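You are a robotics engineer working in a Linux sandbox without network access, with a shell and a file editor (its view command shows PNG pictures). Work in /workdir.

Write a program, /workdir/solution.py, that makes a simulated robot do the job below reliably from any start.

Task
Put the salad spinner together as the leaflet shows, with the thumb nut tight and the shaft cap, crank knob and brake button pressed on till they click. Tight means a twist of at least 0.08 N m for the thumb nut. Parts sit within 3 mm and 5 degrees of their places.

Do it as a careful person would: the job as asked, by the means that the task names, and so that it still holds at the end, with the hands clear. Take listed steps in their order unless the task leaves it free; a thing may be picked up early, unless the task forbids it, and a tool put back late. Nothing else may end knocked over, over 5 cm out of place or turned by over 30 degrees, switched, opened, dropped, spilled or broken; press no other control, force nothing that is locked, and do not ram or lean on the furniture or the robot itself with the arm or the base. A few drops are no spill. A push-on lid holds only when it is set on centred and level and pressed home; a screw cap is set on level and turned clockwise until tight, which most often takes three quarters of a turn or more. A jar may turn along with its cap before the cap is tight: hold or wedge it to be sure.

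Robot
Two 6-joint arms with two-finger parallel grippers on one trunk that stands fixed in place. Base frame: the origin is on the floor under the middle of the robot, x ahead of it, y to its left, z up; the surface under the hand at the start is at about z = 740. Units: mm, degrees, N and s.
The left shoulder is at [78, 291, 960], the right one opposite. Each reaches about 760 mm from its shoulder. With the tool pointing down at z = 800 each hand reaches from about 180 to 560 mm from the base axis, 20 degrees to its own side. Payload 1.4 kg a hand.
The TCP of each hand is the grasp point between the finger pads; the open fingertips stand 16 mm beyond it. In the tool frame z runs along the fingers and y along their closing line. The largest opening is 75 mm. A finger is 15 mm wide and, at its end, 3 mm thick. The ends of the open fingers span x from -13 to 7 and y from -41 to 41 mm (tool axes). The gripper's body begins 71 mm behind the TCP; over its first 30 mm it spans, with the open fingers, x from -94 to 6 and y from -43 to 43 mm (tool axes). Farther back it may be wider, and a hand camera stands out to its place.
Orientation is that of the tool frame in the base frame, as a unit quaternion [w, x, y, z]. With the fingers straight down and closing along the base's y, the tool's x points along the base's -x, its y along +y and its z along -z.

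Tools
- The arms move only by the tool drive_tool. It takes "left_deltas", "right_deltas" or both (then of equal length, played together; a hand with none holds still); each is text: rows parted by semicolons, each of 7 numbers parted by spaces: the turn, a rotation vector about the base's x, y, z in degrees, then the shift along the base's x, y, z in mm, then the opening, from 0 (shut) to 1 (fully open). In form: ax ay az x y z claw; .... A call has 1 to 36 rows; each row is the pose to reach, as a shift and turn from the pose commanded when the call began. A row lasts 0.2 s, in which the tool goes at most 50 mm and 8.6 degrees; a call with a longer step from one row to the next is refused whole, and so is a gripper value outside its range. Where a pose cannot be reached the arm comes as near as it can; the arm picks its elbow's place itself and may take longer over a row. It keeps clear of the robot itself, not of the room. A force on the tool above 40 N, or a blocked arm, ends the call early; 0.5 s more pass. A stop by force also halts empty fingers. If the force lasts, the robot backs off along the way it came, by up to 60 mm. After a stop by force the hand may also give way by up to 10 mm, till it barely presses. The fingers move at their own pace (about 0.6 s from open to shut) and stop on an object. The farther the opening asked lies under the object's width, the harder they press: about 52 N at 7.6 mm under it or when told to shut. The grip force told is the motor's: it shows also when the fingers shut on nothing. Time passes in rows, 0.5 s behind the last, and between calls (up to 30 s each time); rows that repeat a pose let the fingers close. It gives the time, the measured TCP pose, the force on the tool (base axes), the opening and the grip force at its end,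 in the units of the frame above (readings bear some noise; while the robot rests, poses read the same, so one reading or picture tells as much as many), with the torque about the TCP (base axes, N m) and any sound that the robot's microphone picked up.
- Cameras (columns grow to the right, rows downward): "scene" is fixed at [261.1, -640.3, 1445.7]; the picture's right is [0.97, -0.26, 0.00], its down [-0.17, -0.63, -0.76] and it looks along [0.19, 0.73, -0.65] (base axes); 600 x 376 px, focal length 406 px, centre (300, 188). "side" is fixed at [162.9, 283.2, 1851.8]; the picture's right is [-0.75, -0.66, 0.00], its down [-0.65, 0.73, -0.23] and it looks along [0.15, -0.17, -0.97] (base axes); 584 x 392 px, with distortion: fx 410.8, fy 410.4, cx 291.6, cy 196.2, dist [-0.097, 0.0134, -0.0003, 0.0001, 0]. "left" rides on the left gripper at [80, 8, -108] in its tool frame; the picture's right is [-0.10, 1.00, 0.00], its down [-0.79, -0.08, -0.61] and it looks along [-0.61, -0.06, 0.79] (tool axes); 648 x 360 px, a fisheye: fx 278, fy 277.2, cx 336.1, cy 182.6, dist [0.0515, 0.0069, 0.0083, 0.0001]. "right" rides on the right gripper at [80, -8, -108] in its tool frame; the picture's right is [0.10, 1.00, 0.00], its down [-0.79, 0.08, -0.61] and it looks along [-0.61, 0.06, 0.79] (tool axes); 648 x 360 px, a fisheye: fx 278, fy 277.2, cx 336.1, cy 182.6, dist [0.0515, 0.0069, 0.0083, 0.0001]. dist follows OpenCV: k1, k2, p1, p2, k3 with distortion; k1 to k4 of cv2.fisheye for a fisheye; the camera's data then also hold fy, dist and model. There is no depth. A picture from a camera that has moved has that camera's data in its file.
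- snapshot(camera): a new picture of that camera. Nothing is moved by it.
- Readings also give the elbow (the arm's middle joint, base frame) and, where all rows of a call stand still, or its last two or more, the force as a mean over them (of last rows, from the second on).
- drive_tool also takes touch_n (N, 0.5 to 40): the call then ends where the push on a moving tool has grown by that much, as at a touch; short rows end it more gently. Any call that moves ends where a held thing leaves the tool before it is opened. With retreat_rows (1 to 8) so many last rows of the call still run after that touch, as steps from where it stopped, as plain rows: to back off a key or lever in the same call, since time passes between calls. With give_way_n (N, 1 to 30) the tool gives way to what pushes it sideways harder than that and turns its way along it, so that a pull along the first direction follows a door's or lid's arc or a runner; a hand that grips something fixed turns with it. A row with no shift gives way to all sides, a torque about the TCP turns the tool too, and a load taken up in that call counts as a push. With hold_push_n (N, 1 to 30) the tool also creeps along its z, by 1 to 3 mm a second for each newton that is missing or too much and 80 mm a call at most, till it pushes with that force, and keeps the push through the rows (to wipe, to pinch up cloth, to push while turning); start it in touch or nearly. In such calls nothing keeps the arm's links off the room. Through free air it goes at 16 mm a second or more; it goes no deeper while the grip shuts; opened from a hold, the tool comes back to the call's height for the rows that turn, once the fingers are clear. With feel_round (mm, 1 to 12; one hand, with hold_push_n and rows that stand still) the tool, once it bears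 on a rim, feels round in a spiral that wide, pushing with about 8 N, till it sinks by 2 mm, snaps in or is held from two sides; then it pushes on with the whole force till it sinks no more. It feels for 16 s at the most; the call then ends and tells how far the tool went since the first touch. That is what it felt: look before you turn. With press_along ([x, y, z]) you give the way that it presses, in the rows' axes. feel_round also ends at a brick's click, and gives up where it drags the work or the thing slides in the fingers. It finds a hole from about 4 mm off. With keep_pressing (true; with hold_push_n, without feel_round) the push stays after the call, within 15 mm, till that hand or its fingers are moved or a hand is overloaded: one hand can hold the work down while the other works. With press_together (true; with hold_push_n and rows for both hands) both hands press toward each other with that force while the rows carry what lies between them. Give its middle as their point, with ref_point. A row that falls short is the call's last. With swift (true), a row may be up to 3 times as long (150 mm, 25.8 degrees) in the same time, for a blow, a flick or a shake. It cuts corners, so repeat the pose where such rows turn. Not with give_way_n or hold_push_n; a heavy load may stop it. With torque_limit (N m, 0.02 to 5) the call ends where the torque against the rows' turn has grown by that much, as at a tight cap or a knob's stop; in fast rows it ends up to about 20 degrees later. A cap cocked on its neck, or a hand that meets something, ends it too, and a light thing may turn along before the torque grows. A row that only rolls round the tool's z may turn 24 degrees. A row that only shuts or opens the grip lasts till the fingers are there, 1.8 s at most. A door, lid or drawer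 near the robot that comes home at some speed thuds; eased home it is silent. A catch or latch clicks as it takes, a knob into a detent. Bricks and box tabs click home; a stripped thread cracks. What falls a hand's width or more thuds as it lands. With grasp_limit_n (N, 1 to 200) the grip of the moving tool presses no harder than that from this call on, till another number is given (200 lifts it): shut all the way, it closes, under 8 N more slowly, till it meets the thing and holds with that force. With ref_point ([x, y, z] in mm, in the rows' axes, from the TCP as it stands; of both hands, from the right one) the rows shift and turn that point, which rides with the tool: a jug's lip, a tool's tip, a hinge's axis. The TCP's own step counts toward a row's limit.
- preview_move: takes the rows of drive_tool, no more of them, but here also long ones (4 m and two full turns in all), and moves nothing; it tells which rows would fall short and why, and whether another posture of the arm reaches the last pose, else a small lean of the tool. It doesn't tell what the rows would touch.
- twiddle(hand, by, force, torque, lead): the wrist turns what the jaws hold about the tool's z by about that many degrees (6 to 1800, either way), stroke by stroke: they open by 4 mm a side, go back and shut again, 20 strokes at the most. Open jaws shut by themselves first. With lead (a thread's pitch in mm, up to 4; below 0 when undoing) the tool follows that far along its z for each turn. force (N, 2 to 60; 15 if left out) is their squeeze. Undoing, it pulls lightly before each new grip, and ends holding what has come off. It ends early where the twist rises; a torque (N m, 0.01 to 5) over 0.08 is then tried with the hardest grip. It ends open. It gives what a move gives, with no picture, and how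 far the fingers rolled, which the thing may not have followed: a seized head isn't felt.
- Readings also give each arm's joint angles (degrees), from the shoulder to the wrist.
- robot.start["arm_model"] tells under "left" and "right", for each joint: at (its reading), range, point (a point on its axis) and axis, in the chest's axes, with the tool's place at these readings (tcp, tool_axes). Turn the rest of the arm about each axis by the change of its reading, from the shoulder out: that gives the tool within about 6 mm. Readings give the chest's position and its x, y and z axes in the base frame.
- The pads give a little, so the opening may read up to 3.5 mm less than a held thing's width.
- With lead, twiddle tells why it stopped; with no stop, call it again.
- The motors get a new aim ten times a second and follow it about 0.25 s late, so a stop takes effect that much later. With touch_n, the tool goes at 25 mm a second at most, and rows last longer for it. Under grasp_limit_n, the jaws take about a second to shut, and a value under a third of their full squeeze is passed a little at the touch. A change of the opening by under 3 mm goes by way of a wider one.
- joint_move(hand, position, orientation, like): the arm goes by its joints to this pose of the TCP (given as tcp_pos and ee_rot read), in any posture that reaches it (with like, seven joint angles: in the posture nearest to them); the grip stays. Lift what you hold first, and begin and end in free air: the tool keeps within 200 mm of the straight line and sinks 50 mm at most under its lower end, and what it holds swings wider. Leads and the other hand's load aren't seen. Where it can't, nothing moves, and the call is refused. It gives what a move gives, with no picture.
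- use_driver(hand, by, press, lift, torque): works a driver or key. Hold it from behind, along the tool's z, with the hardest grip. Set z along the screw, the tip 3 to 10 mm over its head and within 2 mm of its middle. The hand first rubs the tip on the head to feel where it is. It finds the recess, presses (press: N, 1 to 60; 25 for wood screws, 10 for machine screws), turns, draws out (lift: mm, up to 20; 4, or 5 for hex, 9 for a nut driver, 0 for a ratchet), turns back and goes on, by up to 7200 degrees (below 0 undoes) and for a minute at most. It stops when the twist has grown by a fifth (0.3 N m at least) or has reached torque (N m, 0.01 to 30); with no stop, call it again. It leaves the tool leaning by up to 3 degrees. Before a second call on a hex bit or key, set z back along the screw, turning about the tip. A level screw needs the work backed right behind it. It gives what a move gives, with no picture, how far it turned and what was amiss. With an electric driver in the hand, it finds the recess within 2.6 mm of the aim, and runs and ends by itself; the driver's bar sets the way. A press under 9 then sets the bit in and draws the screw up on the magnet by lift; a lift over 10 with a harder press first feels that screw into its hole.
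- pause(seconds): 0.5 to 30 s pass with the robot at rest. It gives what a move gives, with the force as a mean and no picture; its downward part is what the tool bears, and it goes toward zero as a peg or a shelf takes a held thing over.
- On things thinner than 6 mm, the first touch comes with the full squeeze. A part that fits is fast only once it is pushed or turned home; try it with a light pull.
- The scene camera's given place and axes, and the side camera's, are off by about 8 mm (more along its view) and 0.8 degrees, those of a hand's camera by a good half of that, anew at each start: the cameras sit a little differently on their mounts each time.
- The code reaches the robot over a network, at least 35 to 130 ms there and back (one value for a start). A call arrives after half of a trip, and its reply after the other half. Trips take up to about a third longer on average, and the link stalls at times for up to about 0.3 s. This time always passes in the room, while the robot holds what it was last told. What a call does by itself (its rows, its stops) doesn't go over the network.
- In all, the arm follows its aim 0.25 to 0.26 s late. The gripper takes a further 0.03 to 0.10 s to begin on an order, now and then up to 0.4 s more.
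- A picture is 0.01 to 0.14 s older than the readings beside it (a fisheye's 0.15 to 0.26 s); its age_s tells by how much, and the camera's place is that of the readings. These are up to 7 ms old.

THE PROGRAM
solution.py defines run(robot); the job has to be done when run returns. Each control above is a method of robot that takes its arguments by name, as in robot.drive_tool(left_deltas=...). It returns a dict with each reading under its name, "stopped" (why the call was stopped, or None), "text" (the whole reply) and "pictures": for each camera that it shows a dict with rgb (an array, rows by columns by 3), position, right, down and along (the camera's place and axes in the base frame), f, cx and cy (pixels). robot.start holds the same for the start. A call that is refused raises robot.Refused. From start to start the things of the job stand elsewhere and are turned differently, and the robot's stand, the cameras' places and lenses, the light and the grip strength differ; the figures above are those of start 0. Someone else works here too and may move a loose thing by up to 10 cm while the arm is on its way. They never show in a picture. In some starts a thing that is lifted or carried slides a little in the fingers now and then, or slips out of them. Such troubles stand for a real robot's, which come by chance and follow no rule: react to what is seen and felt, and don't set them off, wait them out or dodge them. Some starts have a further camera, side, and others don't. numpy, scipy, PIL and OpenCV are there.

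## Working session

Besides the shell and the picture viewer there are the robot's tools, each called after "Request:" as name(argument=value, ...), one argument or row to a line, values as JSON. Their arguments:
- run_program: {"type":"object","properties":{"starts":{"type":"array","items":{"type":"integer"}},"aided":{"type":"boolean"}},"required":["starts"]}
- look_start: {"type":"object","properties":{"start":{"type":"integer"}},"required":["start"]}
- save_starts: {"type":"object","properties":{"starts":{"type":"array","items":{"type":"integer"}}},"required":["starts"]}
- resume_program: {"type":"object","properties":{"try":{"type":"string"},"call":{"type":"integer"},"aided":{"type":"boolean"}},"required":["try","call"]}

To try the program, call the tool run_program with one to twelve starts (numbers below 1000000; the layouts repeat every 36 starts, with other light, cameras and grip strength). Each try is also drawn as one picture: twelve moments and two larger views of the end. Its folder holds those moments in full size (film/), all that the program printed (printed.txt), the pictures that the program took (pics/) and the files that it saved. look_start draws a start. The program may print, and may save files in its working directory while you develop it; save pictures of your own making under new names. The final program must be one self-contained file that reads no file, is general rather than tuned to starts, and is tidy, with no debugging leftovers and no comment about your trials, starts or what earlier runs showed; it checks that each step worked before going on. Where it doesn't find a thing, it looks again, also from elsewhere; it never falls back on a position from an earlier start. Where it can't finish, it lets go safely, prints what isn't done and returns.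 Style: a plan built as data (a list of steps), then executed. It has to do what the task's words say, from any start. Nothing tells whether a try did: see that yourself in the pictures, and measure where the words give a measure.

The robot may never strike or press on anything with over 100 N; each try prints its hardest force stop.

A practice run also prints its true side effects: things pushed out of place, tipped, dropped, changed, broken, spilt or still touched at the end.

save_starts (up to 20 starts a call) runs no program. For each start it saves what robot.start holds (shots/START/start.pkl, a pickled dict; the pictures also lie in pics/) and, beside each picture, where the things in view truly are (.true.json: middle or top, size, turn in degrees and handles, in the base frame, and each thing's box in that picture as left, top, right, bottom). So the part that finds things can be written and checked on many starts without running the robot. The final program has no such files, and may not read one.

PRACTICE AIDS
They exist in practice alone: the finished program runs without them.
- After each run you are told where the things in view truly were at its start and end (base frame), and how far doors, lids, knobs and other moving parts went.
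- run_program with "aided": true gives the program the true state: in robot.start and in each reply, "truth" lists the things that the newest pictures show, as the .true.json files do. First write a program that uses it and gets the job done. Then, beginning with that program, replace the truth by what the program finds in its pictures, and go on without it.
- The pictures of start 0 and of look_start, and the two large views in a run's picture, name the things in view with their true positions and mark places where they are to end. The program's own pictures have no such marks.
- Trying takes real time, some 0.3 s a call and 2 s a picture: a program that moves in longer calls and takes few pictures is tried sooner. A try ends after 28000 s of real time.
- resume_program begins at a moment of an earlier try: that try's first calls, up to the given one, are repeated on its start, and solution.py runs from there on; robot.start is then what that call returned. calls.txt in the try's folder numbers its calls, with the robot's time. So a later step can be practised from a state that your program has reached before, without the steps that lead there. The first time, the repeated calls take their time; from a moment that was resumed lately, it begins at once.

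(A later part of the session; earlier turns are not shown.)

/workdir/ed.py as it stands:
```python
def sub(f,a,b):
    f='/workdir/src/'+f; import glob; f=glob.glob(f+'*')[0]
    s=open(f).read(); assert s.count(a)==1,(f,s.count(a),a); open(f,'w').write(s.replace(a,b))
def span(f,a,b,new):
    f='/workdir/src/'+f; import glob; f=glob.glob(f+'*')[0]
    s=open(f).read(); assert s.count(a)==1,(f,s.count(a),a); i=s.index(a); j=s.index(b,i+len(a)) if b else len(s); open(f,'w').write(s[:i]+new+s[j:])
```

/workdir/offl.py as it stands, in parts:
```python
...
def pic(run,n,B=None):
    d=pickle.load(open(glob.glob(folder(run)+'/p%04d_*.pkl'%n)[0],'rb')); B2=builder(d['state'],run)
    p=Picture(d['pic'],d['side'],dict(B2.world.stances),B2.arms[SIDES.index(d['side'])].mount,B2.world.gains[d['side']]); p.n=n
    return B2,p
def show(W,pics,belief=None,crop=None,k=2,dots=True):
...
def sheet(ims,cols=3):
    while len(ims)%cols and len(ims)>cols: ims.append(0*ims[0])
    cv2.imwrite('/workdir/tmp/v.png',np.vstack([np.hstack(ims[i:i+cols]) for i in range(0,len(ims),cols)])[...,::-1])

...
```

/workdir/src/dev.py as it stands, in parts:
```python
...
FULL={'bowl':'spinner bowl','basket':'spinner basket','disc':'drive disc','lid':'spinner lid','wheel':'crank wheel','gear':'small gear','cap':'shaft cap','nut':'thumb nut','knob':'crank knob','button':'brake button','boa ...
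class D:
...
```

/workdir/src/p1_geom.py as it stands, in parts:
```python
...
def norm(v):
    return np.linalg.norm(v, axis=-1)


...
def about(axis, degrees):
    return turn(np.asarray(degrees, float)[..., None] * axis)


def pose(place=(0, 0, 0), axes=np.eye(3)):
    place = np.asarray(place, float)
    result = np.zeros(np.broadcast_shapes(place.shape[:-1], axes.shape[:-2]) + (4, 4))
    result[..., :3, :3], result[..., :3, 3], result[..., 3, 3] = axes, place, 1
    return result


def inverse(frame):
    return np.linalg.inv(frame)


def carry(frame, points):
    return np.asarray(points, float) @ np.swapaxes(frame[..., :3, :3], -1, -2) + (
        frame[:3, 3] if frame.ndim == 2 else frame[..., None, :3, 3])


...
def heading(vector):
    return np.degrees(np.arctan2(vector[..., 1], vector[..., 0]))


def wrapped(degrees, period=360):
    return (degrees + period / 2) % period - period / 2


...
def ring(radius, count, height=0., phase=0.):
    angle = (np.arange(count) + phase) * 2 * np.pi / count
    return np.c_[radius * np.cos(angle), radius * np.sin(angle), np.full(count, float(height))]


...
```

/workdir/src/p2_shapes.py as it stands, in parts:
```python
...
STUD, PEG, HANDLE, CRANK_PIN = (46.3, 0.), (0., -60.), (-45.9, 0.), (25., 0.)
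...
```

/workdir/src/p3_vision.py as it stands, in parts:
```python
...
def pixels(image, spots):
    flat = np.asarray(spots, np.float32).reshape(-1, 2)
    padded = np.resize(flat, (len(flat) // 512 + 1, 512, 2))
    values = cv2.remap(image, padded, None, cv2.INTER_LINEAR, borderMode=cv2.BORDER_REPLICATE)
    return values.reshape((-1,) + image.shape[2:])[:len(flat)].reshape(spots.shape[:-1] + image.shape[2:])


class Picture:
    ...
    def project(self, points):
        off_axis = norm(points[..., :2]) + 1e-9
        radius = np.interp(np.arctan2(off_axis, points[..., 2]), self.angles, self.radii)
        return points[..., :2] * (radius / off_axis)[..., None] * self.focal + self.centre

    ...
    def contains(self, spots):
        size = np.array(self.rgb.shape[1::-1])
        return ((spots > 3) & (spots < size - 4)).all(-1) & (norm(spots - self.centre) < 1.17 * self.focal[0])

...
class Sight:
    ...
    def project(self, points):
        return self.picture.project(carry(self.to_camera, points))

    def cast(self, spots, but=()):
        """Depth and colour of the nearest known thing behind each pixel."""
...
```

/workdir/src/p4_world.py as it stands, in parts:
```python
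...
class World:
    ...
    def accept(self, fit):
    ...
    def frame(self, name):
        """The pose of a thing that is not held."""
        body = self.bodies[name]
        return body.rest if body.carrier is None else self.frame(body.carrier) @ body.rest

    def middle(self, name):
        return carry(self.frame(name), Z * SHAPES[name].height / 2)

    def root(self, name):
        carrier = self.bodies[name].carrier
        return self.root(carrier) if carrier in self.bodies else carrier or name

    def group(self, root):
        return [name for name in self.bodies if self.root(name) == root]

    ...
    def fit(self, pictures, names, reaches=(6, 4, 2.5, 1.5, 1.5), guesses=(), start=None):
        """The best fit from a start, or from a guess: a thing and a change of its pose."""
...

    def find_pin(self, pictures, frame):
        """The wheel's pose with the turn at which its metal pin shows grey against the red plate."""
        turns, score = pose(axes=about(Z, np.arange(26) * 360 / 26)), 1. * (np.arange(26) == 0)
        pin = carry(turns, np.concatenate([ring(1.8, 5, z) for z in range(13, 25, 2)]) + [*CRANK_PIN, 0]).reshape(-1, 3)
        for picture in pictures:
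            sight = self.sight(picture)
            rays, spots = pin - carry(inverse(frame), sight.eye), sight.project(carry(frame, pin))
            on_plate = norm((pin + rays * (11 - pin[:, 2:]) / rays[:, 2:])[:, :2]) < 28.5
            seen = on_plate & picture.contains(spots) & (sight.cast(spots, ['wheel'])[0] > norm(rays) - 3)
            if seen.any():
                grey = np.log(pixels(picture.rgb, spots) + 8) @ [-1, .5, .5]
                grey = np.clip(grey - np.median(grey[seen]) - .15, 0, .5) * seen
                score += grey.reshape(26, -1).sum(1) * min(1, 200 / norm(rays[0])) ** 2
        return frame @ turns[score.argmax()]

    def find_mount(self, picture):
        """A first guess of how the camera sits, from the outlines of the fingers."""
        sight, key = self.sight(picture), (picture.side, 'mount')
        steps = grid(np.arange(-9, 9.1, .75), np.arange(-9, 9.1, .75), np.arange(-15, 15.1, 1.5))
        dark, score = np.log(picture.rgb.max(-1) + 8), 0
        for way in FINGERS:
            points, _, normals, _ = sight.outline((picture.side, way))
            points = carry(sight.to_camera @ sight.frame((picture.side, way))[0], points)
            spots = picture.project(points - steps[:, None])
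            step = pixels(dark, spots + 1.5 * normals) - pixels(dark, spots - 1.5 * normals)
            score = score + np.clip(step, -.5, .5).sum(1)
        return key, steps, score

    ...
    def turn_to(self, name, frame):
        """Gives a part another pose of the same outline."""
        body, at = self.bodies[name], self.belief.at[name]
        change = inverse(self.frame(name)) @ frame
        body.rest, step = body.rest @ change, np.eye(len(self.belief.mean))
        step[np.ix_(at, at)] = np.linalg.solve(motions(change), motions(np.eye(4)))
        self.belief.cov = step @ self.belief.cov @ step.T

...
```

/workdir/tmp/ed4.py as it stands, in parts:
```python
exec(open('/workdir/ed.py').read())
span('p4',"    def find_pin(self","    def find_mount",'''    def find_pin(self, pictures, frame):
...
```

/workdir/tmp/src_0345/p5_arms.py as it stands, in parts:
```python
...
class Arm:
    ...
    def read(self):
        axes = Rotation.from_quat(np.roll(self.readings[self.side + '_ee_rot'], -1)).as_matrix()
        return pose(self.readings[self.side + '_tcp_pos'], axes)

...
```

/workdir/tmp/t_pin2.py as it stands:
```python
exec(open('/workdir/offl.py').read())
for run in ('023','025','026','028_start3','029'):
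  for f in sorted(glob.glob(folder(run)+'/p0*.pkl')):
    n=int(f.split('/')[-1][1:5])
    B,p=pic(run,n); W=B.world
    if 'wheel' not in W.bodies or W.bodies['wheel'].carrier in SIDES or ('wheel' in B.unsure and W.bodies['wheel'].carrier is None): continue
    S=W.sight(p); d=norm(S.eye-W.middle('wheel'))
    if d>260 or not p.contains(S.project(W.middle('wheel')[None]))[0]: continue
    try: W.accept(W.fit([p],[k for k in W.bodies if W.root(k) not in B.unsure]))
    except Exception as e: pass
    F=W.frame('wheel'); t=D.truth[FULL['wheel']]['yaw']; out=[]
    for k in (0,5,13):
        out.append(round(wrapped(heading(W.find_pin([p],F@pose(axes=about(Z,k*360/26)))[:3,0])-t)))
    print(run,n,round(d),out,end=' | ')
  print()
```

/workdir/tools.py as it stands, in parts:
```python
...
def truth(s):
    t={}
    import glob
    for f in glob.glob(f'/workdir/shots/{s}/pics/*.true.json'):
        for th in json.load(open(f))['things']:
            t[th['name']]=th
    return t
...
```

```bash
cd /workdir && cat > tmp/t_pin3.py <<'E'
exec(open('/workdir/offl.py').read())
ims=[]
for run,n in (('029',351),('029',397),('029',404),('029',411),('023',228),('023',339),('023',315),('025',428),('026',355),('026',375),('026',390),('026',414)):
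    B,p=pic(run,n); W=B.world
    W.accept(W.fit([p],[k for k in W.bodies if W.root(k) not in B.unsure]))
    F=W.frame('wheel'); t=D.truth[FULL['wheel']]['yaw']
    G=W.find_pin([p],F); W.turn_to('wheel',G)
    im=show(W,[p],crop=W.middle('wheel'),k=4)[0]; cv2.putText(im,'%s %d err %d'%(run,n,wrapped(heading(G[:3,0])-t)),(5,25),0,.8,(255,255,255),2); ims.append(im)
sheet(ims,4)
E
python3 tmp/t_pin3.py
```

```text
(no output)
```

View /workdir/tmp/v.png

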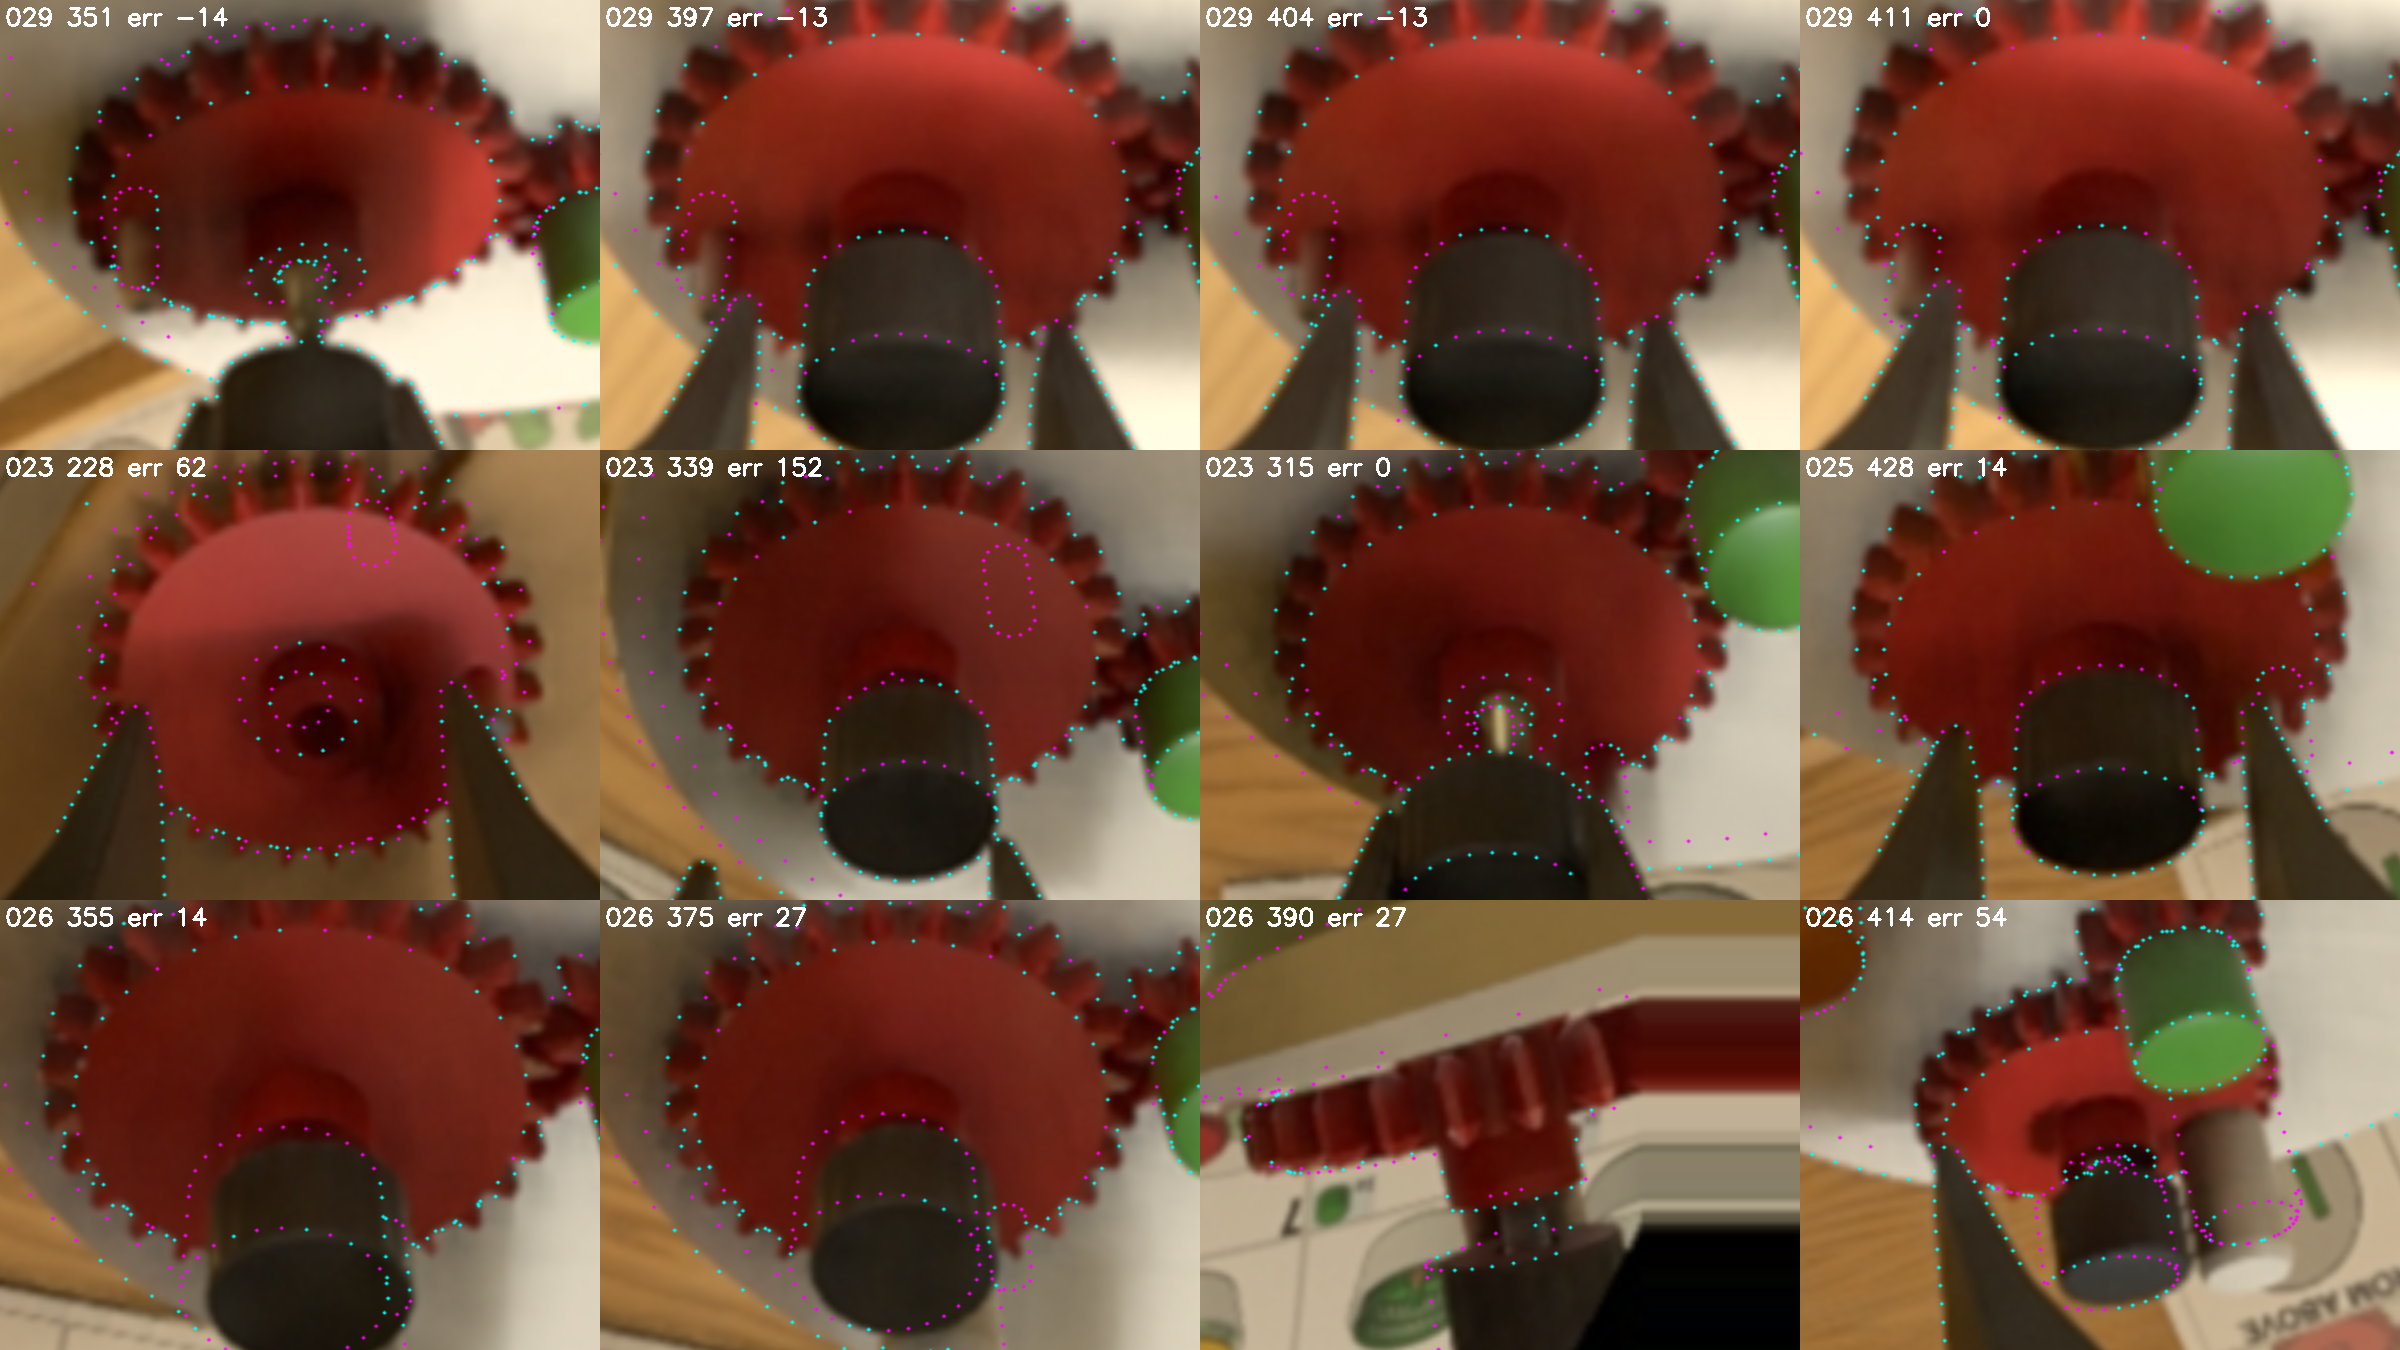

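```bash
cd /workdir && cat > tmp/ed5.py <<'E'
exec(open('/workdir/ed.py').read())
span('p4',"    def find_pin(self","    def find_mount",'''    def find_pin(self, pictures, frame):
        """The wheel's pose with the turn at which its metal pin shows grey against the red plate."""
        turns, score = pose(axes=about(Z, np.arange(26) * 360 / 26)), .7 * (np.arange(26) == 0)
        pin = carry(turns, np.concatenate([ring(1.8, 5, z) for z in range(14, 25, 2)]) + [*CRANK_PIN, 0])
        for picture in pictures:
            sight = self.sight(picture)
            rays, spots = pin - carry(inverse(frame), sight.eye), sight.project(carry(frame, pin))
            seen = picture.contains(spots) & (sight.cast(spots.reshape(-1, 2), ['wheel', 'knob' * ('knob' in self.group('bowl'))])[0].reshape(26, -1) > norm(rays) - 3)
            on_plate = seen & (norm((pin + rays * (11 - pin[..., 2:]) / rays[..., 2:])[..., :2]) < 28.5)
            if on_plate.any():
                grey = np.log(pixels(picture.rgb, spots) + 8) @ [-1, .5, .5]
                plate = np.where(on_plate, grey, np.median(grey[on_plate]))
                beside = (np.roll(plate, 2, 0) + np.roll(plate, -2, 0)) / 2
                hint = np.clip(grey - beside - .17, -.17, .35 * on_plate) * seen
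                score += hint.sum(1) * min(1, 200 / norm(rays[0, 0])) ** 2
        return frame @ turns[score.argmax()]

''')
sub('p4',"['wheel', 'knob' * ('knob' in self.group('bowl'))])[0].reshape(26, -1) > norm(rays) - 3)","['wheel'])[0].reshape(26, -1) > norm(rays) - 3)")
sub('p4','''            seen = picture.contains(spots) & (sight.cast(spots.reshape(-1, 2), ['wheel'])[0].reshape(26, -1) > norm(rays) - 3)
''','''            depths = sight.cast(spots.reshape(-1, 2), ['wheel'])[0].reshape(26, -1)
            seen = picture.contains(spots) & (depths > norm(rays) - 3)
''')
E
python3 tmp/ed5.py && sed -i "s/    F=W.frame('wheel'); t=D.truth\[FULL\['wheel'\]\]\['yaw'\]; out=\[\]/    F=W.frame('wheel'); t=D.truth[FULL['wheel']]['yaw']; out=[]; F=F@pose(axes=about(Z,360\/26*round(wrapped(t-heading(F[:3,0]))\/(360\/26))))/; s/for k in (0,5,13)/for k in (0,1,-1,13)/" tmp/t_pin2.py && python3 tmp/t_pin2.py
```

```text
023 228 163 [-159, -159, -20, -159] | 023 263 153 [0, 14, 0, 0] | 023 315 166 [0, 14, -14, 0] | 023 321 165 [0, 14, 14, 14] | 023 323 165 [0, -83, -13, -83] | 023 330 191 [0, 0, 0, 0] | 023 339 171 [0, 14, -14, 166] | 
025 336 176 [0, 0, 0, 0] | 025 344 155 [0, 0, 0, 0] | 025 351 157 [0, 0, 0, 0] | 025 358 155 [1, 1, 1, 1] | 025 365 155 [0, 0, 0, 0] | 025 372 154 [0, 0, 0, 0] | 025 379 154 [0, 0, 0, 0] | 025 386 153 [0, 0, 0, 0] | 025 393 151 [0, 0, 0, 0] | 025 400 156 [1, 1, 1, 1] | 025 407 154 [0, 0, 0, 0] | 025 414 154 [0, 0, 0, 0] | 025 421 154 [1, 1, 1, 1] | 025 428 153 [28, 14, 28, 28] | 025 434 159 [-72, -72, -72, -72] | 025 508 152 [25, 25, 25, 25] | 
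026 355 147 [0, 14, -14, 28] | 026 363 147 [28, 28, 28, 28] | 026 369 148 [0, 14, -14, 14] | 026 375 165 [28, 28, 28, 28] | 026 380 243 [0, 14, -14, -180] | 026 390 180 [-55, -55, -55, -55] | 026 400 198 [69, 69, 69, 69] | 026 404 197 [69, 69, 69, 69] | 026 414 211 [55, 55, 55, 55] | 
028_start3 43 168 [0, 0, 0, 0] | 
029 299 154 [0, 0, 0, 0] | 029 327 170 [0, 0, 0, 0] | 029 351 168 [0, 0, -14, 0] | 029 359 165 [-14, -14, -14, -14] | 029 367 187 [0, 0, 0, 0] | 029 373 171 [0, 0, 0, 0] | 029 383 149 [0, 0, 0, 0] | 029 390 149 [0, 0, -14, 0] | 029 397 149 [1, 1, -13, 1] | 029 404 150 [-14, -14, -14, -14] | 029 411 148 [0, 0, 0, 0] | 029 418 145 [0, 0, 0, 0] | 029 425 148 [0, -14, -14, -14] | 029 432 149 [0, -14, -14, -14] | 029 439 145 [1, 1, -13, 1] | 029 446 147 [1, 1, 1, 1] | 029 453 144 [0, 0, 0, 0] | 029 460 145 [1, -13, -13, -13] | 029 467 145 [0, 0, 0, 0] | 029 473 139 [-10, -10, -10, -10] | 029 476 186 [0, 0, 0, 0] | 029 494 161 [0, 0, 0, 0] | 029 502 150 [0, 0, 0, 0] | 029 516 144 [1, 1, 1, 1] | 029 549 144 [1, 1, 1, 1] | 029 554 132 [1, 1, 1, 1] | 029 556 132 [0, 0, 0, 0] | 029 567 104 [-5, -5, -5, -5] | 029 575 129 [-2, -2, -2, -2] | 029 583 126 [-2, -2, -2, -2] | 029 595 70 [-3, -3, -3, -3] | 
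```

```bash
cd /workdir && wc -l src/*.py && cat mk.sh
```

```text
    78 src/base0.py
    11 src/cal0.py
   142 src/dev.py
    31 src/e1.py
    20 src/e10.py
    21 src/e11.py
    25 src/e12.py
    22 src/e13.py
    40 src/e14.py
    34 src/e2.py
    30 src/e3.py
    79 src/e4.py
    19 src/e5.py
    21 src/e6.py
    14 src/e7.py
    16 src/e8.py
    24 src/e9.py
   185 src/p1_geom.py
   202 src/p2_shapes.py
   307 src/p3_vision.py
   327 src/p4_world.py
   168 src/p5_arms.py
   298 src/p6_plan.py
   613 src/p7_task.py
    33 src/vis0.py
  2760 total
#!/bin/bash
# ./mk.sh final | ./mk.sh "python lines"
cd /workdir
if [ "$1" = final ]; then cat src/p*.py > solution.py; else cat src/p*.py src/dev.py > solution.py; echo "$1" >> solution.py; fi
python3 -m py_compile solution.py && wc -l solution.py
```

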